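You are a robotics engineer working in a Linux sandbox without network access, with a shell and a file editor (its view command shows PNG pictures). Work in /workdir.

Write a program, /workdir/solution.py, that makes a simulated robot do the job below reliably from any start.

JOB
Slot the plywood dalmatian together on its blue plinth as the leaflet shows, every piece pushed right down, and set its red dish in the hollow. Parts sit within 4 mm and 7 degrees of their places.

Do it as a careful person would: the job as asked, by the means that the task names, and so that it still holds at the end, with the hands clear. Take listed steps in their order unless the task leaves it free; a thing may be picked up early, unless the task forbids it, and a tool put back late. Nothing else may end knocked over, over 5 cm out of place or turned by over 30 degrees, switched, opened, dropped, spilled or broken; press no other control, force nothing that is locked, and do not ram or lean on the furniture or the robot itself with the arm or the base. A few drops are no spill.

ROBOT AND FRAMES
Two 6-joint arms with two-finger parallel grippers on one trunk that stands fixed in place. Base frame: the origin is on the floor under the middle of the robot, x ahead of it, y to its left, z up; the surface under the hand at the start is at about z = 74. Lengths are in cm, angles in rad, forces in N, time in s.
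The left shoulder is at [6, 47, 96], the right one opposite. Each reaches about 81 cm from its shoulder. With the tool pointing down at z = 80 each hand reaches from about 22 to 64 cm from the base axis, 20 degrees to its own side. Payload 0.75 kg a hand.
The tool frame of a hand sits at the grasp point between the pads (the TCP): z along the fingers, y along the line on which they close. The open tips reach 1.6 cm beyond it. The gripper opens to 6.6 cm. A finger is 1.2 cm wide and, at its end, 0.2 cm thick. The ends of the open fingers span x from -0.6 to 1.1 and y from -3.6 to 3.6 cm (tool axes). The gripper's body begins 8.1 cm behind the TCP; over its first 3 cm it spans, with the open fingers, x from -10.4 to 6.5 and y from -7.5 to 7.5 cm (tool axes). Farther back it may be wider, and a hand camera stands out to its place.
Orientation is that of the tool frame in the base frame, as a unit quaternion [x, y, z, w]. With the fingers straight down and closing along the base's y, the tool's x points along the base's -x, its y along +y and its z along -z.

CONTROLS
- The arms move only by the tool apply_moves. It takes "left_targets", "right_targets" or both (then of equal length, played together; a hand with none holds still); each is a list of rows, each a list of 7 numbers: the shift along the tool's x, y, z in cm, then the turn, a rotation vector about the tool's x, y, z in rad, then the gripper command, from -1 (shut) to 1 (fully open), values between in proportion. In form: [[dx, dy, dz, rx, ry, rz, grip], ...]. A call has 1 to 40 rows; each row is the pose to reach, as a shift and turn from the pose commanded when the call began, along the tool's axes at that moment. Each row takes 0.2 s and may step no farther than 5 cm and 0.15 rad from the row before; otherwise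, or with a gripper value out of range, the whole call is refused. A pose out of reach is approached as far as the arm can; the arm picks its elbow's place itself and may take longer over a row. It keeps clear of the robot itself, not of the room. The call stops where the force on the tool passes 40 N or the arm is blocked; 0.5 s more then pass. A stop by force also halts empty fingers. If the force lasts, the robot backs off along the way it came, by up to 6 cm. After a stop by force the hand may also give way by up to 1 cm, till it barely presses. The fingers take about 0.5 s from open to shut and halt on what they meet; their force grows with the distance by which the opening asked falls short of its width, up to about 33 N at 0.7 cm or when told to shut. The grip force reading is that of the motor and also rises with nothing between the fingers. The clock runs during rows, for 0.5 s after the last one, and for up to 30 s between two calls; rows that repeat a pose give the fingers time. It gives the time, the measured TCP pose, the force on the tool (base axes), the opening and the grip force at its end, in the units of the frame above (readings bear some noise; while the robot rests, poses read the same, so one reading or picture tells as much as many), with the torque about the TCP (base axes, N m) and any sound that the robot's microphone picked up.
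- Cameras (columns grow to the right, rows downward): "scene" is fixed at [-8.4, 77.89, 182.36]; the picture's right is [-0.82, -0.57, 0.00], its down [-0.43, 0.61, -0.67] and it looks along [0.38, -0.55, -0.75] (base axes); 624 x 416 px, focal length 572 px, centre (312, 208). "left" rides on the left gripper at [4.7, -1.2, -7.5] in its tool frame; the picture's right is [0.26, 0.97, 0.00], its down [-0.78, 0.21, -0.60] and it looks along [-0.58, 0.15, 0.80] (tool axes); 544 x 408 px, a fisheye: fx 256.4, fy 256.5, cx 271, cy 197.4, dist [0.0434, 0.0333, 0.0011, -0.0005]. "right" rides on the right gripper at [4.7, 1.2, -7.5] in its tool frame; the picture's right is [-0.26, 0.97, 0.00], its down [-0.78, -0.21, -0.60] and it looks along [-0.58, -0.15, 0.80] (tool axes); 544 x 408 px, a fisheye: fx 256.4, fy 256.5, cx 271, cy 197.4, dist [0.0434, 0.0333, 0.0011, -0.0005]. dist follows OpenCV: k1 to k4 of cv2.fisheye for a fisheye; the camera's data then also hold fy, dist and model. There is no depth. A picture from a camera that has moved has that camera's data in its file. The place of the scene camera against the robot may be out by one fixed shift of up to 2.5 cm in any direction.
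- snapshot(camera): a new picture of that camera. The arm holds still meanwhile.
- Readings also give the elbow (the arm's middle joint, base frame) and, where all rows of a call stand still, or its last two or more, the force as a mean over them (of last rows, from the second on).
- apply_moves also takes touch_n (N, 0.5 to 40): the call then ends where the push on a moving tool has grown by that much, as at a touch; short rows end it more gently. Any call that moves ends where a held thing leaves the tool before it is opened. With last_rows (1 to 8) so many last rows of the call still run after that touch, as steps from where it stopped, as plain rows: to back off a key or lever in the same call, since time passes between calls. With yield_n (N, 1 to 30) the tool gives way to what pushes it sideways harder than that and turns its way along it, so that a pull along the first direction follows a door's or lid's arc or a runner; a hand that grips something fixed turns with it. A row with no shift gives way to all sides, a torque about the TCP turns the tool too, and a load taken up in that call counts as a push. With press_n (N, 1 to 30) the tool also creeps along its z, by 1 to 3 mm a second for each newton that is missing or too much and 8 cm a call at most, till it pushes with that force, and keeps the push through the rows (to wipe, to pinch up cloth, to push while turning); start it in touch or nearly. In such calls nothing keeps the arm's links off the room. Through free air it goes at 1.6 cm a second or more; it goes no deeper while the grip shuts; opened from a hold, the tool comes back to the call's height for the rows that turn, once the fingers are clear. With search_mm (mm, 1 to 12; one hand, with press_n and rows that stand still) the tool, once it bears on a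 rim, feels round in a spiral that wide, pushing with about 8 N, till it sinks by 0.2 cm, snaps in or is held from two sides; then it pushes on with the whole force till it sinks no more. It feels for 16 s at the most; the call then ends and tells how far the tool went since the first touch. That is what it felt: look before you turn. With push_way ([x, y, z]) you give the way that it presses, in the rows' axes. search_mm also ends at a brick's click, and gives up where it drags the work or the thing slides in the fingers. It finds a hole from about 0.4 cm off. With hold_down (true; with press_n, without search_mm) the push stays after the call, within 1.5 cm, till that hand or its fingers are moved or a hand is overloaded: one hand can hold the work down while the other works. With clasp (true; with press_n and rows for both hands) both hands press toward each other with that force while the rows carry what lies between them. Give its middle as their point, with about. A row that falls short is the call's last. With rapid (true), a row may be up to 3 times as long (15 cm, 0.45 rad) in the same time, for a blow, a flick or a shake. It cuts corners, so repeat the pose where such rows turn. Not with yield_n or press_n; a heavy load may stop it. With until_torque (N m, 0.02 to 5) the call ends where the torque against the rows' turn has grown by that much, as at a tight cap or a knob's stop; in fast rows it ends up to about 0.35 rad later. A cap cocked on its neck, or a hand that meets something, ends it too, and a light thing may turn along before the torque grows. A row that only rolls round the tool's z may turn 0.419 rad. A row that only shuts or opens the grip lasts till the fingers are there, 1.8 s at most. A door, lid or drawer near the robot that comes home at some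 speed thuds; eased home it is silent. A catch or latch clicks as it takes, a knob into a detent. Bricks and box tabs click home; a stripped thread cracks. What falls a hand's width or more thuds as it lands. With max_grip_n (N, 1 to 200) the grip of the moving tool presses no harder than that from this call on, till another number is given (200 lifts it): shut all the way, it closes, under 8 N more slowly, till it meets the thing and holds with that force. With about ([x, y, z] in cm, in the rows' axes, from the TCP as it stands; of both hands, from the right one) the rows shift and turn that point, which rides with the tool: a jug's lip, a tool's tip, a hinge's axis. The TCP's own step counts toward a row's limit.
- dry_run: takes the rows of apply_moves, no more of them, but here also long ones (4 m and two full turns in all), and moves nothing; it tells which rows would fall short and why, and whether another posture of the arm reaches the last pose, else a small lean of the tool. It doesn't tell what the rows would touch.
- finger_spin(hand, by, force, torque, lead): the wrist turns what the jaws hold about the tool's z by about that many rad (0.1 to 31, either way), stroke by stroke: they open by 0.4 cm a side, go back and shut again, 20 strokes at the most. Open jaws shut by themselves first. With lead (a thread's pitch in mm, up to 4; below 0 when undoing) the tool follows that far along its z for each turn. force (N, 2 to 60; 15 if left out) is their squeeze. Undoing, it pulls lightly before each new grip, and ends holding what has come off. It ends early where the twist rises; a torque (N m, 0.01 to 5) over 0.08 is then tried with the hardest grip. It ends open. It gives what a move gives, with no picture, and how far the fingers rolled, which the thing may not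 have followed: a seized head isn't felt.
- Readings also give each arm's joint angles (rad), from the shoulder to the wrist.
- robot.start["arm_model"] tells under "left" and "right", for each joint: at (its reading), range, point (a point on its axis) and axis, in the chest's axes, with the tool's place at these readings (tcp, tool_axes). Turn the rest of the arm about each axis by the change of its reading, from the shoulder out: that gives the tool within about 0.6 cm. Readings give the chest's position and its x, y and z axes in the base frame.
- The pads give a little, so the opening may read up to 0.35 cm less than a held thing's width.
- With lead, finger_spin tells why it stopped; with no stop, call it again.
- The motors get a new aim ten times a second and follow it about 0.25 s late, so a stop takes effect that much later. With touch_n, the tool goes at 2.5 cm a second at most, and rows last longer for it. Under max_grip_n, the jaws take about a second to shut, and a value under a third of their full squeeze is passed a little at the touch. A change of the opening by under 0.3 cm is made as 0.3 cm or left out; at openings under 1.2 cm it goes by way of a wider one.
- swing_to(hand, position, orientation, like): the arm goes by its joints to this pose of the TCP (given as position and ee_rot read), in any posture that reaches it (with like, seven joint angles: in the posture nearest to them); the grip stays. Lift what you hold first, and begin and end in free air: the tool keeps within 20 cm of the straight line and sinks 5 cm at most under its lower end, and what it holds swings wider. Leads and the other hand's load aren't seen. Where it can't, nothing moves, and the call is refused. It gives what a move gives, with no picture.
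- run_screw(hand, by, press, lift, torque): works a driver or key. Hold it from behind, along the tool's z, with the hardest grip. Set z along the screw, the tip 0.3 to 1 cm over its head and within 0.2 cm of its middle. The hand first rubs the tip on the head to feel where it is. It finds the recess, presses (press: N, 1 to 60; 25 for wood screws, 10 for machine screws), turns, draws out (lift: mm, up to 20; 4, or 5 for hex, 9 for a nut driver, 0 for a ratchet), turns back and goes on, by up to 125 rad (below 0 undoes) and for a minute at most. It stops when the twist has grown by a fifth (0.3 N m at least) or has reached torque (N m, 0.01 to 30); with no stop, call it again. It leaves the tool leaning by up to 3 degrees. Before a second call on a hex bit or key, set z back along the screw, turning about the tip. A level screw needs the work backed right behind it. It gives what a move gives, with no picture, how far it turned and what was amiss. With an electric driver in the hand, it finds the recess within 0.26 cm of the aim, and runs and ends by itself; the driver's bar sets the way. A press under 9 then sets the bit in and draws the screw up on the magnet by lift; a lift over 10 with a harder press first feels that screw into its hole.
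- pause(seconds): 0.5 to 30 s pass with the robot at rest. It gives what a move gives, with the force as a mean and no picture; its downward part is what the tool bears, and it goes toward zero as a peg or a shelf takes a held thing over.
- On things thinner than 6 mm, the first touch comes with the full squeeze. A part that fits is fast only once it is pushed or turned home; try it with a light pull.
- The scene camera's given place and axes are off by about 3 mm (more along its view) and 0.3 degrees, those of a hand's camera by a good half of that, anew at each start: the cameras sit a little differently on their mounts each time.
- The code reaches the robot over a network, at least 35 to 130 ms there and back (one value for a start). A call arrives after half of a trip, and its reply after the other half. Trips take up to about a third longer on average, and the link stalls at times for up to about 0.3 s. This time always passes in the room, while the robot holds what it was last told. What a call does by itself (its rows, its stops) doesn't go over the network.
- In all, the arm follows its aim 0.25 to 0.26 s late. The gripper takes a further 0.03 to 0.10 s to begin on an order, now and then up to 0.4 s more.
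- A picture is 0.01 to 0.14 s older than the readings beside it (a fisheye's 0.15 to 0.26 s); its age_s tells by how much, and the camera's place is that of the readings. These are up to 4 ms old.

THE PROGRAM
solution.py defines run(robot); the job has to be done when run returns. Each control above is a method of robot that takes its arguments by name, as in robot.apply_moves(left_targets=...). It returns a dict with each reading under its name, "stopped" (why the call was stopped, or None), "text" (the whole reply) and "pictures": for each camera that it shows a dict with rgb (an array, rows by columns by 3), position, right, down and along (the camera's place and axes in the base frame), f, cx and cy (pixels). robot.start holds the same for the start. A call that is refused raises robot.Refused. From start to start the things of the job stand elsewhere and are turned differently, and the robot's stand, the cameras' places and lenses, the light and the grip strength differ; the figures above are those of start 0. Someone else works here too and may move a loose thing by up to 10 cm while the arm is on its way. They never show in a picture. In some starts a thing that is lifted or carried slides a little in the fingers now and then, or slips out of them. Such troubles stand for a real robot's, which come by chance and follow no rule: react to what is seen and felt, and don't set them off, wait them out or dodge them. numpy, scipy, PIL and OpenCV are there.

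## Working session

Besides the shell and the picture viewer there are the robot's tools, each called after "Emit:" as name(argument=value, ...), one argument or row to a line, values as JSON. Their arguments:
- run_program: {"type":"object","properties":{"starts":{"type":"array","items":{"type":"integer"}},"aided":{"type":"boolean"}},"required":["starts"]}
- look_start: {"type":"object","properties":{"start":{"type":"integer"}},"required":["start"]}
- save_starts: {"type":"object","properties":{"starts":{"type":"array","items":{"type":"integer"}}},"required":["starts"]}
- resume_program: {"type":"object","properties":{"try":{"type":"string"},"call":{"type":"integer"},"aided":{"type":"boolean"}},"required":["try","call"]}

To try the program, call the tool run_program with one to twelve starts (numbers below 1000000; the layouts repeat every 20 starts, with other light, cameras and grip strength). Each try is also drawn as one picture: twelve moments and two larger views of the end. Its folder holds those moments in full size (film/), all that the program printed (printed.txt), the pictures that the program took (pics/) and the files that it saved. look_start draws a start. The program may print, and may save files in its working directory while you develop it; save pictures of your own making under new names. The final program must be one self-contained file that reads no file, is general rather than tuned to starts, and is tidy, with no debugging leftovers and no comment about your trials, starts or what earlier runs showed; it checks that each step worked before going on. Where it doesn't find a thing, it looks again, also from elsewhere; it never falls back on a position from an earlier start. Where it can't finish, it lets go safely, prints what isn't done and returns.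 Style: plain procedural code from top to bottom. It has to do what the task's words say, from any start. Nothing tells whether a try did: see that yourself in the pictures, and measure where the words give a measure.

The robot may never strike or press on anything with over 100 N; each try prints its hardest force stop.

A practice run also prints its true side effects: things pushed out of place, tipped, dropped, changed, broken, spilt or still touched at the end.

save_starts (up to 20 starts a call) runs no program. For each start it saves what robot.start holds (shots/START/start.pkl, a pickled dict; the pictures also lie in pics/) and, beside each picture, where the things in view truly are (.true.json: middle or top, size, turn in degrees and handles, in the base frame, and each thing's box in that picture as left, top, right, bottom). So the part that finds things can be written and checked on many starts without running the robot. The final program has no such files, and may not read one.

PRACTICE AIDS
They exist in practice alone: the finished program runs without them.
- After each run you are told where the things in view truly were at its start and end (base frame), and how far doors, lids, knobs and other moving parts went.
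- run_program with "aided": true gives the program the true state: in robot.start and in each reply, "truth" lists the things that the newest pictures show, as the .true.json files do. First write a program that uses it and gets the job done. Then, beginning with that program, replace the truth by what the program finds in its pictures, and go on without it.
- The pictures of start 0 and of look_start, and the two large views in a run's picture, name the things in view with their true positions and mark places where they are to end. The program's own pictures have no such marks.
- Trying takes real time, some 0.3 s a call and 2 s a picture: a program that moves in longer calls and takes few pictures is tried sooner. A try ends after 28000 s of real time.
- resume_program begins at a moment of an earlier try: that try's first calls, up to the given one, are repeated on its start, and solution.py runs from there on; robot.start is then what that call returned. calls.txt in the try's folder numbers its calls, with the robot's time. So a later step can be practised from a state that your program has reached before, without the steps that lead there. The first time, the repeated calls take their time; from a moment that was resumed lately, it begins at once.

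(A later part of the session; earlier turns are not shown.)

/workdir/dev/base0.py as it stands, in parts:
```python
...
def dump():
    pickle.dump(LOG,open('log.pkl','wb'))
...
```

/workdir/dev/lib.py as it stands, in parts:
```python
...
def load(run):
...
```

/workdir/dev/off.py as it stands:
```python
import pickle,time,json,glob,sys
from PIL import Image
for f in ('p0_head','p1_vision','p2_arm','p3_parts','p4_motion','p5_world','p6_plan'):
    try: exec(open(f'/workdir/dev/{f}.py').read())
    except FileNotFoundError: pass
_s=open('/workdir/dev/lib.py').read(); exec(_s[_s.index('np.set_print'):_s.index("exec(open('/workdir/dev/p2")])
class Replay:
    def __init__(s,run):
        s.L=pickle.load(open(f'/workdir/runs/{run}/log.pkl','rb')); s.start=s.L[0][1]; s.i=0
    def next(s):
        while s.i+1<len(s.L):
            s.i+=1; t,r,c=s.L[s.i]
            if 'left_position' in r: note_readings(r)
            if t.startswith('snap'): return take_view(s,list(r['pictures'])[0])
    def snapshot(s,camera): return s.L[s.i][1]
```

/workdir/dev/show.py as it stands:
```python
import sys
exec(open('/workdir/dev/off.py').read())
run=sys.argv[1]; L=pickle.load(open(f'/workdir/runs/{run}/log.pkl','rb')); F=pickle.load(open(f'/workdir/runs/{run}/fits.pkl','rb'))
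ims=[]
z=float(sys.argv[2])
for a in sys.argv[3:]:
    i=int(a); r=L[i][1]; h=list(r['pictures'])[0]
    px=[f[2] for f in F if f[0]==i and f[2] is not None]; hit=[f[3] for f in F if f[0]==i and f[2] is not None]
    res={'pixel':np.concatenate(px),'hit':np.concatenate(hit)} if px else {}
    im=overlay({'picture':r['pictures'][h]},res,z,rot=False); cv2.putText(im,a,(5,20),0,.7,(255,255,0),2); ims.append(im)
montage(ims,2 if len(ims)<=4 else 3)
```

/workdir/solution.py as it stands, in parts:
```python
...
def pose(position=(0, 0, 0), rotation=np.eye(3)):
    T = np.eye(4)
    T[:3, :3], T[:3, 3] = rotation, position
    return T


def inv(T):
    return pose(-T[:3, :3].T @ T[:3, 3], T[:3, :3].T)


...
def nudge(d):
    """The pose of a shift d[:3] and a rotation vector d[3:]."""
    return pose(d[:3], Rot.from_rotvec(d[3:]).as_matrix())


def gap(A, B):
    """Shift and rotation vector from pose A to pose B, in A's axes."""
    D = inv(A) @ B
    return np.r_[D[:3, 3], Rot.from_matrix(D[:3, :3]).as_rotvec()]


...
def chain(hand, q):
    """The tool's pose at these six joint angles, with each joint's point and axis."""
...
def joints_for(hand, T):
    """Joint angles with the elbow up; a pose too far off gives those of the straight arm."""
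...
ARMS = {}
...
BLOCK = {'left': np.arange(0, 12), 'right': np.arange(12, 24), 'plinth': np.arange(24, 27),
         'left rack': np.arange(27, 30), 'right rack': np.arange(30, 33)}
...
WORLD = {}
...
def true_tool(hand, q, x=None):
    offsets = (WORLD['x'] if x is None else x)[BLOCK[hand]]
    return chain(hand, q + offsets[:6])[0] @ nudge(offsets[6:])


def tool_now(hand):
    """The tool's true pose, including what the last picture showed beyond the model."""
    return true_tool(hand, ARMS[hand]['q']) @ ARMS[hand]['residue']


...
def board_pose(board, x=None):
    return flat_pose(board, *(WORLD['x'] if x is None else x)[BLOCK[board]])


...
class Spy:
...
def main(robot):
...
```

Emit:
run_program(
  starts=[3],
  aided=true,
)

```text
start 3: the program ran to its end; ended at 517 s after 301 calls; force stops 0; side effects: ply small1 is still touched; picture: runs/013_start3/film.png
truly, at the start (base frame, cm): blue dog plinth middle [41.6, 0.6, 75.4], turned 2.0 degrees; hind legs middle [46.8, 38.7, 80.7], turned -90.0 degrees; front legs middle [46.8, 30.5, 80.7], turned -90.0 degrees; rump middle [46.8, 23.3, 77.9], turned -90.0 degrees; large rib middle [39.3, 38.7, 78.2], turned -90.0 degrees; small rib middle [39.3, 30.7, 77.4], turned -90.0 degrees; large rib middle [39.3, 23.5, 78.2], turned -90.0 degrees; black ears middle [31.8, 38.7, 77.3], turned -90.0 degrees; large rib middle [31.8, 30.5, 78.2], turned -90.0 degrees; small rib middle [31.8, 23.3, 77.4], turned -90.0 degrees; backbone middle [47.2, -29.6, 78.4], turned -94.0 degrees; dog head middle [40.2, -22.9, 78.5], turned -94.0 degrees; dog tail middle [39.6, -31.2, 78.5], turned -94.0 degrees; red collar middle [39.1, -37.5, 77.7], turned -94.0 degrees; plywood bone middle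 [32.8, -22.3, 76.7], turned -94.0 degrees; toy dog dish middle [32.8, -33.5, 76.4], turned -94.0 degrees
truly, at the end (base frame, cm): blue dog plinth middle [41.6, 0.5, 75.4], turned 2.0 degrees; hind legs middle [48.4, 0.8, 81.1], turned -88.0 degrees; front legs middle [35.2, 0.2, 81.1], turned -88.0 degrees; rump middle [46.7, 23.3, 77.9], turned -90.0 degrees; large rib middle [37.4, 0.4, 84.8], turned 93.0 degrees; small rib middle [44.0, 0.7, 85.2], turned 93.0 degrees; large rib middle [39.6, 0.5, 84.8], turned 93.0 degrees; black ears middle [31.7, 38.7, 77.3], turned -90.0 degrees; large rib middle [41.7, 0.6, 84.8], turned 88.0 degrees; small rib middle [24.4, 38.2, 101.4], turned 179.0 degrees; backbone middle [41.1, 0.5, 86.0], turned 3.0 degrees; dog head middle [39.8, -23.0, 78.5], turned -94.0 degrees; dog tail middle [39.2, -31.3, 78.5], turned -94.0 degrees; red collar middle [38.8, -37.6, 77.7], turned -94.0 degrees; plywood bone middle [32.4, -22.4, 76.7], turned -94.0 degrees; toy dog dish middle [30.5, -3.2, 77.4], turned 169.0 degrees
```

```bash
cd /workdir; grep -v "held" runs/013_start3/debug.txt | sed 's/ d\[[^]]*\]//' | cut -c1-130 | head -150
```

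```text
===== dish (20, 17.3, array([0.02, 0.14, 2.05])) 56.60
rack #23 [262/335 s8]
at grip [-0.2  -0.24  0.01  0.04 -0.22 -0.46]
opening 4.20
  dog #33 [195/295 s13] [] [[ 0.64 -0.13  1.67]]
  dog #35 [194/293 s6] [] [[ 0.05 -0.18  0.8 ]]
settled 0.90 [[ 0.02 -0.2   0.72]] 42
down 0.45 [[0.12 0.06 0.59]] [-2.1, -2.7, 1.2]
down 0.00 [[0.12 0.   0.31]] [-2.7, -7.1, 7.5]
down -0.35 [[ 0.1  -0.    0.22]] [-2.1, -5.4, 11.3]
press [[ 0.09  0.12 -0.02]] [-0.6, -2.1, 5.1]
press [[ 0.1   0.19 -0.1 ]] [-4.4, -7.9, 11.1]
relaxed [[ 0.1   0.18 -0.08]] [-2.0, -3.0, 3.4]
placed #50 [340/431 s2] [ 0.03 -0.05 -0.05  0.62  0.02 -0.03]
===== front legs (25, 12.3, array([-0.59,  9.69,  0.  ])) 104.20
rack #53 [813/976 s12]
at grip [ 0.16  0.01  0.15 -0.15 -0.27 -0.32]
opening 0.36
  dog #59 [285/364 s6] [] [[ 0.   -0.14  2.13 -0.04 -0.14  2.12]]
  dog #61 [295/375 s3] [] [[-0.02 -0.04  1.57 -0.02 -0.04  1.56]]
settled 1.50 [[-0.02 -0.04  1.57 -0.02 -0.04  1.56]] 62
down 0.75 [[0.16 0.17 0.79 0.18 0.17 0.77]] [-0.4, 0.4, 2.7]
down 0.00 [[0.11 0.03 0.22 0.14 0.03 0.23]] [0.4, 0.0, 2.5]
press [[ 0.08  0.04 -0.28  0.12  0.04 -0.3 ]] [0.5, 0.7, 2.0]
press [[ 0.14 -0.02 -0.42  0.17 -0.02 -0.43]] [-0.5, 1.9, 5.9]
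relaxed [[ 0.14 -0.01 -0.42  0.17 -0.01 -0.43]] [1.3, -1.5, 3.9]
placed #69 [493/650 s4] [ 0.01 -0.2  -0.03 -0.4   0.05 -1.37]
===== hind legs (25, 4.1, array([-0.59,  9.69,  0.  ])) 140.30
rack #71 [919/1109 s6]
at grip [ 0.02  0.08 -0.21 -0.02 -0.1   0.14]
opening 0.34
  dog #78 [356/446 s1] [] [[0.36 0.02 2.47 0.39 0.02 2.43]]
  dog #80 [367/452 s1] [] [[ 0.03 -0.02  1.49  0.03 -0.02  1.46]]
settled 1.50 [[ 0.03 -0.02  1.49  0.03 -0.02  1.46]] 81
down 0.75 [[0.25 0.   1.1  0.27 0.   1.11]] [3.4, -3.1, 1.1]
down 0.40 [[ 0.33 -0.26  0.95  0.33 -0.26  1.01]] [6.6, -5.1, 4.5]
MISS 1.01
  dog #84 [355/454 s2] [] [[-0.06 -0.04  0.99 -0.07 -0.04  0.98]]
settled 1.36 [[-0.1   0.08  1.35 -0.11  0.08  1.34]] 89
down 0.68 [[ 0.3  -0.04  0.94  0.27 -0.04  0.95]] [0.6, 1.6, 5.1]
down 0.33 [[ 0.31 -0.33  0.91  0.33 -0.33  0.98]] [5.5, -3.2, 7.9]
MISS 0.98
  dog #92 [358/449 s4] [] [[-0.03  0.05  0.77  0.02  0.06  0.65]]
settled 1.33 [[0.04 0.06 1.32 0.05 0.06 1.32]] 96
down 0.66 [[ 0.03 -0.17  0.96  0.02 -0.17  1.01]] [1.6, -0.5, 2.3]
down 0.31 [[0.   0.07 0.31 0.02 0.07 0.32]] [-6.5, 5.8, 0.0]
down 0.00 [[0.11 0.03 0.28 0.11 0.03 0.3 ]] [-1.4, 1.8, 1.1]
down -0.35 [[ 0.13  0.11 -0.24  0.13  0.11 -0.24]] [0.2, 0.8, 1.1]
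press [[ 0.17  0.08 -0.27  0.17  0.08 -0.27]] [-1.1, 0.5, 1.0]
press [[ 0.19 -0.01 -0.27  0.21 -0.01 -0.26]] [-1.6, 2.6, 3.3]
relaxed [[ 0.18  0.   -0.26  0.19  0.   -0.26]] [-4.3, 4.1, -0.1]
placed #105 [601/703 s1] [ 0.   -0.18  0.04  0.01 -0.2  -0.74]
===== backbone (25, 6.7, array([-2.29,  3.59,  0.  ])) 191.00
rack #108 [524/810 s20]
at grip [-0.13 -0.12 -0.    0.85 -0.43 -0.86]
opening 0.34
  dog #116 [172/218 s11] [[ 0.04 -0.02  0.   -0.01 -0.01 -0.  ]] [[ 0.16 -0.44  4.75  0.16 -0.57  4.85]]
  dog #118 [180/216 s6] [[ 0.04 -0.    0.   -0.02 -0.01 -0.  ]] [[-0.13 -0.03  3.94 -0.13 -0.12  3.83]]
settled 4.15 [[-0.04 -0.05  4.06 -0.04 -0.09  4.01]] 121
down 3.53 [[0.03 0.09 3.56 0.03 0.07 3.63]] [0.7, 0.1, 1.4]
down 2.92 [[-0.07 -0.08  2.61 -0.07 -0.14  2.56]] [-2.2, -3.4, 0.7]
down 2.30 [[-0.03  0.09  2.24 -0.03  0.    2.26]] [2.5, 5.3, 0.2]
  dog #127 [174/199 s4] [[ 0.03  0.01  0.   -0.02 -0.01 -0.  ]] [[ 0.02  0.08  2.13  0.02 -0.01  2.17]]
settled 2.30 [[ 0.03  0.01  2.16  0.03 -0.01  2.15]] 131
down 1.53 [[0.11 0.13 1.64 0.11 0.08 1.67]] [0.2, 1.4, 2.0]
down 0.77 [[0.1  0.13 0.87 0.1  0.08 0.89]] [0.6, 1.4, 1.4]
down 0.00 [[ 0.14  0.06  0.02  0.14 -0.02 -0.01]] [1.7, 2.3, 2.8]
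press [[ 0.3   0.09 -0.02  0.3   0.01  0.09]] [0.6, 1.2, 5.9]
press [[ 0.35  0.13 -0.04  0.35  0.14  0.13]] [-1.0, -1.1, 10.0]
relaxed [[ 0.34  0.09 -0.02  0.34  0.15  0.15]] [-0.9, -2.6, 2.4]
placed #142 [497/574 s11] [ 0.05 -0.21 -0.02  0.47  0.02 -0.24]
===== large rib a (25, 10.4, array([1.49, 5.69, 0.  ])) 250.40
rack #145 [438/562 s4]
at grip [ 0.03 -0.1  -0.05  0.29 -0.14 -0.08]
opening 0.29
  dog #151 [1153/1344 s1] [[-0.03  0.   -0.03]] [[-0.01  0.09  5.94]]
  dog #153 [1135/1347 s5] [[-0.03 -0.01 -0.03]] [[-0.09 -0.11  5.53]]
settled 5.35 [[0.14 0.07 5.28]] 159
down 4.67 [[0.03 0.03 4.62]] [0.6, -0.9, 2.5]
down 3.98 [[-0.02  0.05  3.89]] [0.3, -0.8, 2.1]
down 3.30 [[-0.    0.    3.23]] [0.9, -0.9, 2.0]
  dog #162 [1168/1420 s1] [[-0.03 -0.05 -0.02]] [[ 0.03 -0.21  3.3 ]]
settled 3.30 [[0.07 0.01 3.21]] 164
down 2.80 [[-0.01  0.11  2.79]] [0.9, -0.8, 2.6]
down 2.30 [[0.07 0.06 2.3 ]] [-0.9, 0.4, 1.7]
  dog #166 [1136/1375 s4] [[-0.02  0.01 -0.03]] [[-0.09 -0.15  2.34]]
settled 2.30 [[-0.01  0.03  2.14]] 168
down 1.53 [[0.01 0.04 1.5 ]] [1.1, -1.5, 2.6]
down 0.77 [[-0.01  0.04  0.66]] [0.0, -0.4, 1.8]
down 0.00 [[ 0.13  0.03 -0.06]] [-2.9, 4.5, 1.2]
press [[ 0.25 -0.1  -0.27]] [0.2, 0.8, 3.7]
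press [[ 0.32 -0.25 -0.26]] [0.2, 1.4, 7.5]
relaxed [[ 0.33 -0.25 -0.25]] [-0.1, 0.6, 5.1]
placed #176 [1223/1512 s2] [-0.02 -0.08 -0.01  0.29 -0.45  0.88]
===== large rib b (25, 9.2, array([1.49, 5.69, 0.  ])) 308.60
rack #178 [588/803 s3]
at grip [ 0.11 -0.12  0.14  0.08  0.29  0.11]
opening 0.29
  dog #185 [1187/1476 s2] [[-0.01  0.   -0.01]] [[-0.03 -0.01  6.1 ]]
  dog #187 [1219/1496 s4] [[-0.02  0.01 -0.02]] [[ 0.14 -0.14  5.63]]
settled 5.35 [[-0.11 -0.06  5.45]] 194
down 4.67 [[-0.23  0.14  4.36]] [2.3, -2.7, 1.1]
down 3.98 [[-0.05  0.06  4.06]] [-4.5, 4.4, -0.6]
down 3.30 [[0.1  0.18 3.22]] [-0.9, 0.7, 2.0]
  dog #197 [1207/1553 s5] [[-0.02 -0.02 -0.03]] [[-0.02 -0.04  3.27]]
settled 3.30 [[-0.01 -0.02  3.27]] 198
down 2.80 [[-0.07  0.09  2.6 ]] [-1.9, 1.7, 1.3]
down 2.30 [[-0.01 -0.03  2.33]] [-4.0, 3.8, -0.2]
  dog #200 [1136/1521 s17] [[-0.02 -0.1  -0.  ]] [[-0.11 -0.16  2.36]]
settled 2.30 [[0.04 0.14 2.36]] 206
down 1.53 [[0.21 0.07 1.65]] [0.1, -0.3, 2.4]
down 0.77 [[ 0.18 -0.04  1.01]] [0.7, -1.2, 2.5]
down 0.00 [[ 0.1  -0.08  0.22]] [-0.3, 0.3, 1.6]
press [[ 0.29 -0.03 -0.07]] [-0.3, 1.0, 4.6]
press [[ 0.26 -0.12 -0.03]] [-2.5, 3.8, 5.6]
relaxed [[ 0.27 -0.14  0.01]] [0.8, 0.3, 2.5]
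placed #214 [1284/1651 s3] [ 0.   -0.07 -0.01  0.04 -0.4   0.79]
===== large rib c (25, 7.8, array([1.49, 5.69, 0.  ])) 367.20
rack #216 [452/539 s1]
at grip [-0.08 -0.06 -0.06 -0.16  0.26 -0.42]
opening 0.29
  dog #223 [1140/1538 s4] [[ 0.01  0.   -0.  ]] [[-0.11  0.1   5.91]]
  dog #225 [1169/1535 s3] [[-0.    0.02  0.01]] [[ 0.01 -0.29  5.46]]
settled 5.35 [[-0.02 -0.05  5.16]] 229
down 4.67 [[-0.02  0.01  4.66]] [6.1, -6.5, 0.7]
down 3.98 [[-0.07  0.11  3.73]] [1.4, -2.0, 2.5]
down 3.30 [[-0.04  0.02  3.2 ]] [0.5, -0.8, 2.4]
  dog #232 [1210/1625 s1] [[ 0.01  0.01 -0.02]] [[-0.11 -0.14  3.31]]
settled 3.30 [[0.04 0.05 3.2 ]] 235
down 2.80 [[0.05 0.11 2.61]] [0.4, -0.5, 1.9]
down 2.30 [[0.04 0.11 2.19]] [1.5, 0.1, 1.5]
  dog #237 [1184/1595 s0] [[ 0.    0.02 -0.02]] [[-0.   -0.13  2.23]]
settled 2.30 [[-0.08 -0.03  2.14]] 240
down 1.53 [[0.12 0.15 1.48]] [1.5, -1.1, 2.7]
down 0.77 [[0.05 0.03 0.69]] [-0.3, -0.9, 3.2]
down 0.00 [[ 0.08 -0.03 -0.1 ]] [0.2, -0.8, 2.7]
press [[ 0.22 -0.07 -0.18]] [-1.1, 2.1, 5.4]
press [[ 0.39 -0.17 -0.17]] [0.7, 0.3, 9.3]
relaxed [[ 0.45 -0.18 -0.15]] [1.4, -0.2, 3.3]
placed #248 [1187/1710 s3] [0.01 0.03 0.01 0.21 0.09 0.11]
===== small rib a (25, 6.7, array([1.39, 4.39, 0.  ])) 421.00
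rack #250 [254/316 s2]
at grip [0.16 0.12 0.1  0.09 0.11 0.16]
opening 0.29
  dog #256 [1151/1743 s4] [[ 0.02 -0.01 -0.02]] [[-0.35  0.04  4.85]]
  dog #258 [1145/1719 s3] [[ 0.02 -0.   -0.02]] [[0.11 0.17 3.67]]
settled 4.15 [[0.12 0.06 4.07]] 264
down 3.53 [[-0.01 -0.04  3.42]] [1.0, 0.2, 2.6]
down 2.92 [[ 0.   -0.06  2.81]] [1.1, -0.6, 3.0]
down 2.30 [[ 0.02 -0.09  2.22]] [1.6, -0.8, 1.8]
```

```bash
cd /workdir; grep -v "held" runs/013_start3/debug.txt | sed 's/ d\[[^]]*\]//' | cut -c1-130 | tail -n +151; grep held runs/013_start3/debug.txt | cut -c1-140 | awk 'NR%3==0'; python3 dev/show.py 013_start3 1.3 80 116 151 223 258 $(grep "dog None" runs/013_start3/debug.txt | tr -dc 0-9)
```

```text
  dog #267 [1053/1619 s4] [[ 0.03 -0.   -0.02]] [[ 0.   -0.27  2.27]]
settled 2.30 [[ 0.06 -0.04  2.24]] 269
down 1.53 [[ 0.02 -0.04  1.69]] [-0.8, -0.7, 4.1]
down 0.77 [[ 0.35 -0.14  1.66]] [1.6, -0.6, 9.1]
MISS 1.66
  dog #272 [1014/1564 s3] [[-0.   -0.03 -0.  ]] [[ 0.01 -0.04  1.96]]
settled 2.01 [[ 0.01 -0.01  1.96]] 273
down 1.34 [[0.03 0.13 1.04]] [-1.4, 1.1, 1.1]
down 0.67 [[0.2  0.05 0.86]] [1.5, -1.8, 1.8]
down 0.00 [[ 0.14  0.09 -0.04]] [-0.9, 1.3, 1.5]
press [[ 0.2  -0.07 -0.07]] [1.9, -0.1, 4.4]
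press [[ 0.34 -0.12 -0.09]] [2.9, -0.7, 10.3]
relaxed [[ 0.36 -0.08 -0.09]] [0.0, 1.3, 5.0]
placed #281 [1169/1718 s1] [-0.02  0.11  0.01 -0.14  0.06  0.74]
===== small rib b (25, 5.2, array([1.39, 4.39, 0.  ])) 473.60
rack #284 [349/448 s2]
at grip [-0.15 -0.11 -0.12  0.03 -0.14 -0.29]
opening 0.29
  dog #291 [1024/1608 s2] [[ 0.01  0.03 -0.01]] [[-0.15 -0.07  4.53]]
  dog #293 [989/1586 s1] [[ 0.01  0.02 -0.02]] [[ 0.12 -0.03  4.11]]
settled 4.15 [[0.1  0.09 4.15]] 297
down 3.53 [[-0.11  0.    3.17]] [-0.5, 0.1, 1.5]
down 2.92 [[-0.06 -0.02  2.93]] [-0.3, 0.4, 1.7]
down 2.30 [[-0.09  0.04  2.38]] [1.4, -1.0, 2.6]
  dog None #300
  held #35 [63/87 s0 d[0.03 0.01 0.06 0.68 0.55 0.49]] 8 0.71 [ 0.    0.   -0.   -0.04  0.03 -0.01]
  held #61 [189/248 s0 d[0.05 0.02 0.09 0.16 0.79 0.24]] 1 0.75 [ 0.02 -0.03  0.01 -0.07  0.06  0.09]
  held #80 [211/241 s0 d[0.04 0.01 0.08 0.14 0.73 0.23]] 1 0.87 [-0.03 -0.01  0.01 -0.07 -0.02 -0.1 ]
  held #114 [119/170 s0 d[0.02 0.01 0.03 0.14 0.25 0.24]] 8 0.67 [-0.06  0.25  0.08 -0.12  0.25 -0.66]
  held #122 [143/165 s0 d[0.02 0.01 0.03 0.13 0.26 0.24]] 1 0.86 [ 0.01  0.01 -0.   -0.09  0.05  0.05]
  held #127 [120/138 s0 d[0.03 0.01 0.03 0.14 0.27 0.26]] 1 0.86 [-0.   -0.01 -0.    0.02  0.01 -0.06]
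  held #136 [87/100 s0 d[0.03 0.02 0.03 0.18 0.29 0.27]] 1 0.86 [-0.   -0.01 -0.    0.02 -0.01 -0.04]
  held #153 [80/91 s0 d[0.05 0.02 0.09 0.24 1.07 0.41]] 1 0.87 [-0.01  0.   -0.    0.08 -0.12  0.07]
  held #182 [48/80 s0 d[0.08 0.03 0.1  0.41 1.25 0.47]] 8 0.59 [-0.02  0.    0.01 -0.   -0.03 -0.1 ]
  held #197 [50/57 s0 d[0.07 0.02 0.1  0.38 1.25 0.47]] 1 0.87 [-0.02  0.01  0.    0.05 -0.01 -0.17]
  held #223 [77/85 s0 d[0.06 0.02 0.09 0.24 1.1  0.4 ]] 1 0.90 [ 0.03 -0.02 -0.01  0.12 -0.19  0.18]
  held #237 [63/74 s0 d[0.05 0.02 0.09 0.36 1.09 0.45]] 1 0.84 [-0.01 -0.01 -0.    0.04 -0.03 -0.09]
  held #258 [32/42 s0 d[0.07 0.02 0.1  0.48 1.32 0.49]] 1 0.75 [-0.01  0.    0.01  0.04 -0.03 -0.08]
  held #288 [42/65 s0 d[0.06 0.02 0.1  0.45 1.31 0.48]] 8 0.64 [-0.01  0.01  0.01  0.   -0.03 -0.09]
  held #300 [46/47 s0 d[0.06 0.02 0.1  0.43 1.28 0.46]] 1 0.97 [-0.   -0.    0.01  0.07 -0.03 -0.08]
```

View /tmp/x.png

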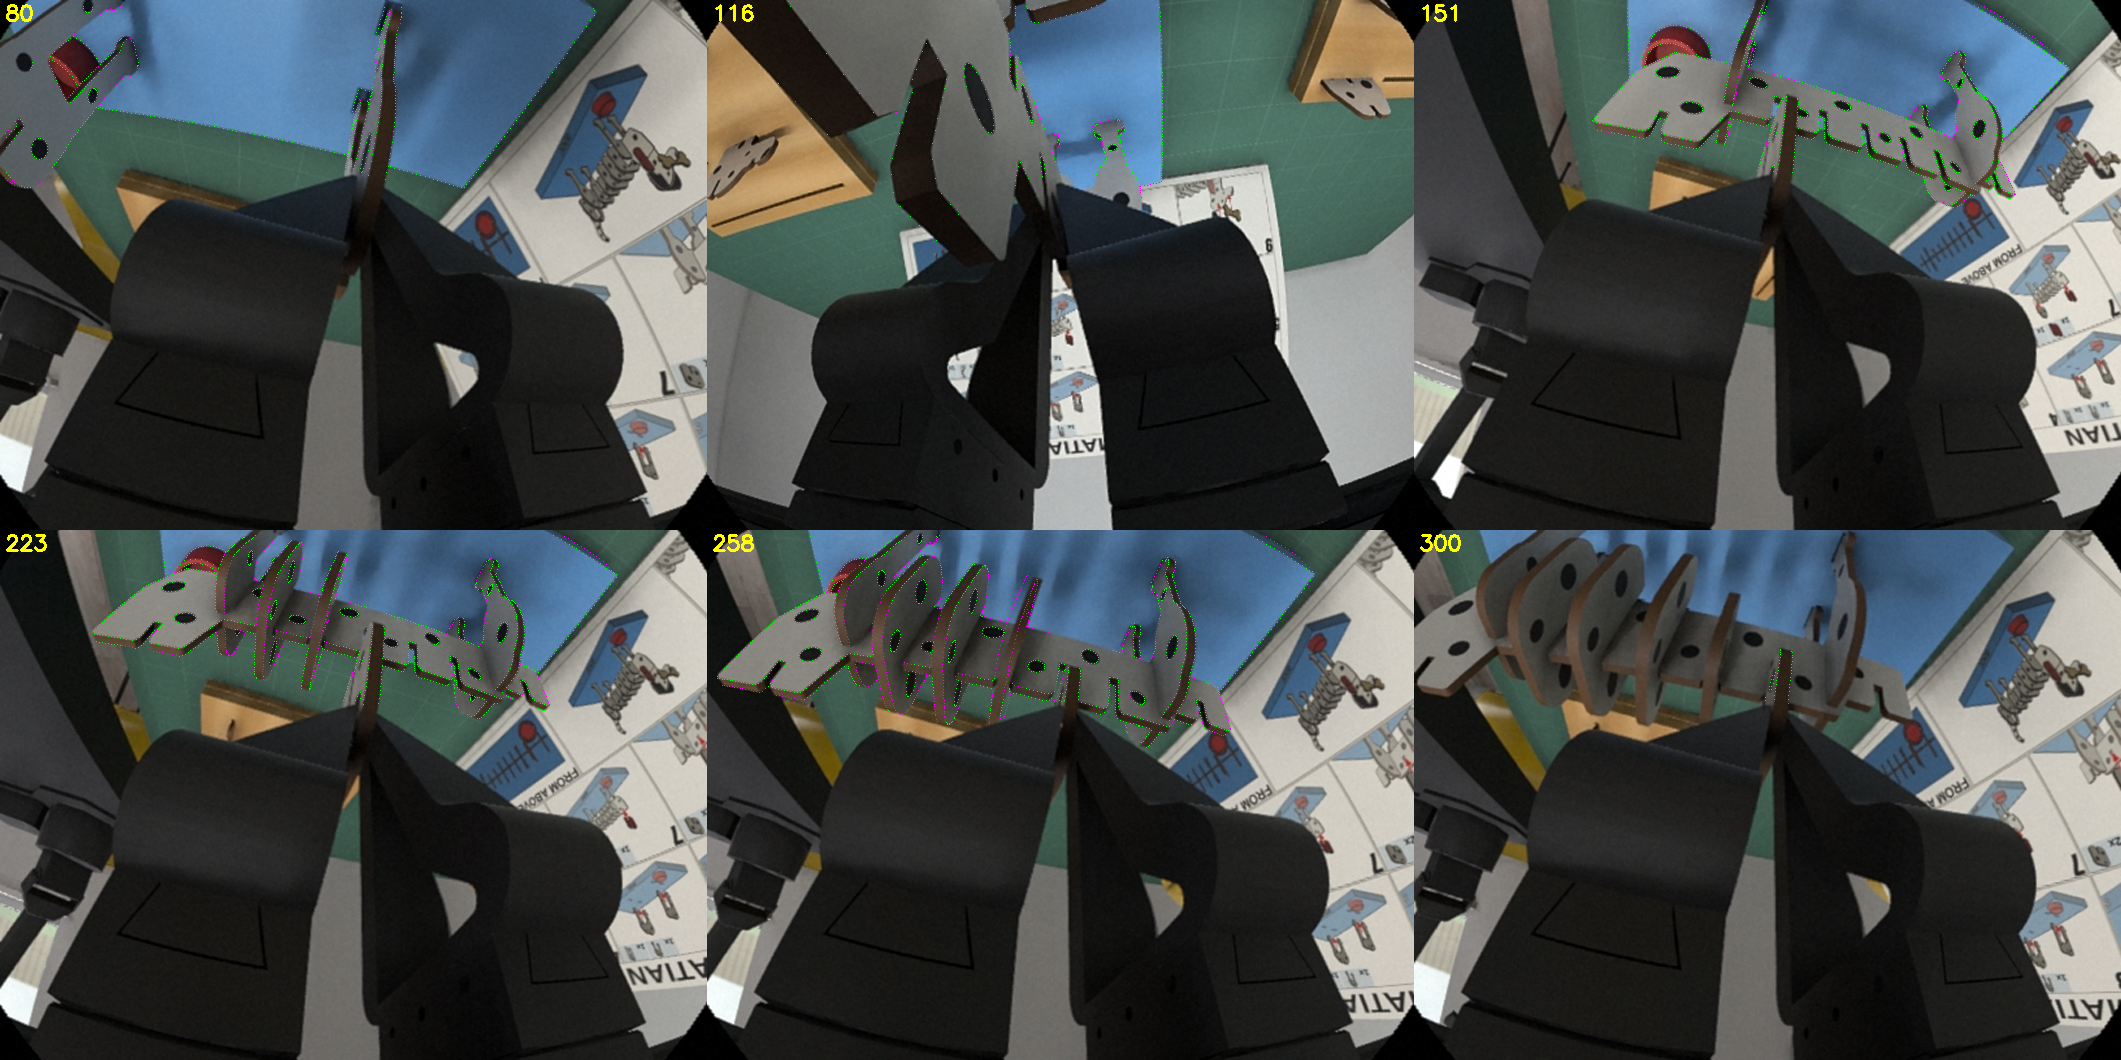

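```bash
cd /workdir; cat > dev/replay.py <<'E'
import pickle,sys,os,cProfile,pstats
run=sys.argv[1]; L0=pickle.load(open(f'/workdir/runs/{run}/log.pkl','rb'))
os.makedirs('/tmp/rp',exist_ok=True); os.chdir('/tmp/rp')
exec(compile(open(f'/workdir/runs/{run}/solution.py').read(),'sol','exec'))
class Fake:
    start=L0[0][1]; i=0
    class Refused(Exception): pass
    def __getattr__(s,name):
        def f(**kw):
            Fake.i+=1; t=L0[Fake.i][0]
            assert t.startswith('snap')==(name=='snapshot'),(Fake.i,t,name)
            return L0[Fake.i][1]
        return f
REC=[]; _reg=register
def register(view,board,*a,**k):
    r=_reg(view,board,*a,**k); h=view['hand']
    if r: REC.append((Fake.i,h,board,view['q'].copy(),inv(board_pose(board))@tool_now(h),ARMS[h]['command'].copy(),r['doubt'][:6,:6],board_pose(board),WORLD['x'].copy()))
    return r
p=cProfile.Profile(); p.enable()
try: main(Spy(Fake()))
except Exception: traceback.print_exc()
p.disable(); pickle.dump(REC,open('rec.pkl','wb'))
pstats.Stats(p).sort_stats('cumtime').print_stats(22)
E
time python3 dev/replay.py 013_start3 | cut -c1-150 | tail -28; python3 - <<'E'
exec(open('/workdir/dev/off.py').read())
REC=pickle.load(open('/tmp/rp/rec.pkl','rb')); L=pickle.load(open('/workdir/runs/013_start3/log.pkl','rb'))
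x=REC[-1][8]; B=REC[-1][7]
np.set_printoptions(formatter={'float':lambda x:f'{x:5.1f}'})
for i,h,b,q,S,c,D,_,_ in REC:
    if b!='plinth' or h!='left' or i<140: continue
    T=true_tool(h,q,x); d=gap(T,B@S); qq=joints_for(h,B@S@inv(nudge(x[BLOCK[h]][6:])))-x[BLOCK[h]][:6]
    r=L[i-1][1]; qr=joints_for(h,pose(r[h+'_position'],Rot.from_quat(r[h+'_ee_rot']).as_matrix()))
    print(i,'mm',((B@S)[:3,3]-T[:3,3])*10,'link-motor',(qq-q)*1e3,'c-q',(c-q)*1e3,'creep mm',(chain(h,q)[0]-chain(h,qr)[0])[:3,3]*10)
E
```

```text
   Ordered by: cumulative time
   List reduced from 394 to 22 due to restriction <22>

   ncalls  tottime  percall  cumtime  percall filename:lineno(function)
        1    0.001    0.001   16.061   16.061 sol:1251(main)
      143    0.161    0.001   10.793    0.075 sol:300(fit)
       62    0.001    0.000    7.748    0.125 /workdir/dev/replay.py:15(register)
       62    0.005    0.000    7.740    0.125 sol:771(register)
        9    0.001    0.000    6.681    0.742 sol:1154(insert)
      572    0.151    0.000    5.492    0.010 sol:206(seen_edges)
       30    0.001    0.000    5.200    0.173 sol:1122(aim)
     1144    1.293    0.001    5.020    0.004 sol:105(cast)
   169279    4.586    0.000    4.586    0.000 {method 'reduce' of 'numpy.ufunc' objects}
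        1    0.000    0.000    4.312    4.312 sol:1201(survey)
        9    0.001    0.000    3.357    0.373 sol:1083(pick)
       47    1.626    0.035    3.182    0.068 sol:272(coarse_search)
        4    0.001    0.000    2.992    0.748 sol:857(detect)
       45    0.002    0.000    2.480    0.055 sol:1065(see_held)
    43373    0.016    0.000    2.339    0.000 {method 'max' of 'numpy.ndarray' objects}
       34    0.002    0.000    1.828    0.054 sol:970(travel)
    52792    0.018    0.000    1.707    0.000 {method 'min' of 'numpy.ndarray' objects}
     3552    0.443    0.000    1.425    0.000 sol:930(room)
7506/3364    0.002    0.000    1.314    0.000 {built-in method builtins.min}
     1381    0.005    0.000    1.313    0.001 sol:980(<genexpr>)


151 mm [ -0.3  -0.6  -0.3] link-motor [  2.1   1.6  -2.4  -3.9   1.0   4.0] c-q [  0.5   2.9  14.9  12.0  -3.0 -13.5] creep mm [ -0.3  -1.9   0.8]
153 mm [ -1.0  -0.6  -0.3] link-motor [  3.6   3.5  -6.8  -6.5   8.6   7.2] c-q [ -5.7  -0.8  23.3  14.2 -14.0 -12.0] creep mm [ -0.0  -1.9   0.6]
162 mm [ -0.2  -0.8  -0.3] link-motor [  3.1   2.2  -3.6  -7.6   0.9   7.1] c-q [  1.3   0.4  20.5  13.0 -11.8 -11.0] creep mm [ -0.4  -1.6   0.6]
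166 mm [ -0.8  -0.7  -0.7] link-motor [  3.3   2.5  -3.1  -5.8   2.6  10.1] c-q [  1.1   4.1  10.0  14.0  -9.5 -15.1] creep mm [ -0.5  -1.6   0.8]
176 mm [ -0.2  -0.1  -0.8] link-motor [  0.9  -0.1   3.2  -0.3  -5.1  -0.2] c-q [ -1.0 -22.3  -5.6  13.2   1.3 -10.1] creep mm [ -0.5  -1.6   0.9]
185 mm [ -0.1   0.2  -0.2] link-motor [ -0.6  -2.4   5.7   3.1  -5.7  -2.9] c-q [  2.7  -0.3  22.0  11.8 -12.8 -11.7] creep mm [ -0.3  -1.5   0.7]
187 mm [ -0.1   0.7  -0.2] link-motor [ -1.8  -4.3   9.6   5.8  -8.5  -6.0] c-q [  0.3  -1.5  23.7  18.1  -8.6 -18.8] creep mm [ -0.3  -1.9   0.5]
197 mm [ -0.7   0.6  -0.3] link-motor [  0.6  -6.1  13.1   2.1 -13.0  -3.7] c-q [ -5.4  -0.4  17.3   8.8 -10.2  -7.8] creep mm [ -0.5  -2.1   0.6]
200 mm [ -0.9   1.4  -1.0] link-motor [ -1.7 -10.7  25.8  12.2 -25.3 -17.0] c-q [ -4.5   0.1   7.0  10.5 -10.6  -9.8] creep mm [ -0.7  -1.6   0.8]
214 mm [ -0.0   0.1  -0.3] link-motor [ -0.6  -3.0   7.9   4.0  -9.6  -2.0] c-q [  0.5 -28.1   6.3  14.4  -6.3 -11.9] creep mm [ -0.5  -1.5   0.6]
223 mm [  0.6   0.2   0.4] link-motor [ -2.2   2.8  -6.1   2.9   6.5  -1.3] c-q [  1.8   4.1  13.7   8.9  -6.9 -14.4] creep mm [ -0.7  -1.8   0.4]
225 mm [  0.6   0.1  -0.1] link-motor [ -1.8   3.2  -5.2   2.6   5.0  -0.7] c-q [  2.1 -21.0  24.7   7.5 -11.6 -13.8] creep mm [ -0.7  -1.8   0.8]
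232 mm [  0.1   0.2   0.1] link-motor [ -1.0  -1.1   2.2   2.5  -1.8  -0.2] c-q [ -6.4   3.7  16.9   7.1  -7.2 -10.7] creep mm [ -0.2  -1.6   0.8]
237 mm [  0.0  -0.3   0.2] link-motor [  0.9   1.2  -3.3  -2.4   2.5   3.1] c-q [  3.0   0.6  20.4  13.1 -11.2 -12.4] creep mm [ -0.3  -1.9   0.4]
248 mm [ -0.2   0.5  -0.4] link-motor [ -1.8  -3.4   8.8   6.5  -7.7  -6.3] c-q [ -0.3 -27.2   6.8   7.6  -8.6  -4.6] creep mm [ -0.3  -1.6   0.7]
256 mm [  0.3   0.6   0.6] link-motor [ -2.6  -0.9   0.2   4.6   2.3  -5.1] c-q [  1.8   9.1   6.0   1.7  -4.1  -2.4] creep mm [ -0.5  -1.7   0.4]
258 mm [  0.3   0.4   0.1] link-motor [ -2.5  -0.5   1.4   5.6  -0.0  -5.9] c-q [  1.6   0.8  11.8   7.0 -14.9  -4.0] creep mm [ -0.5  -2.0   0.4]
267 mm [  0.4   0.5  -0.0] link-motor [ -3.0   1.1  -1.2   6.1   2.7  -6.7] c-q [  2.0  -1.2  23.2   6.9 -11.1 -12.7] creep mm [ -0.4  -1.8   0.7]
272 mm [  0.1   0.5  -0.1] link-motor [ -2.3  -1.3   3.8   6.0  -2.1  -7.6] c-q [  2.4 -27.8   1.8   8.5  -4.0  -5.3] creep mm [ -0.7  -2.0   0.6]
281 mm [ -0.0   0.5  -0.0] link-motor [ -1.5  -3.0   6.5   4.6  -5.2  -5.8] c-q [ -1.3 -26.3  -0.9   8.1  -0.6  -2.7] creep mm [ -0.4  -1.8   0.4]
291 mm [  0.4   0.2   0.6] link-motor [ -1.6   1.0  -3.4   2.3   3.6  -2.8] c-q [ -6.8  -2.6  21.6   6.8 -10.9 -13.2] creep mm [ -0.2  -1.6   0.7]
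293 mm [  0.2   0.1  -0.1] link-motor [ -1.1   2.9  -5.0   2.0   5.4  -2.3] c-q [ -4.8 -31.3  24.0   8.9  -9.1  -8.3] creep mm [ -0.4  -1.8   0.4]
real	0m16.450s
user	0m16.373s
sys	0m0.270s
```

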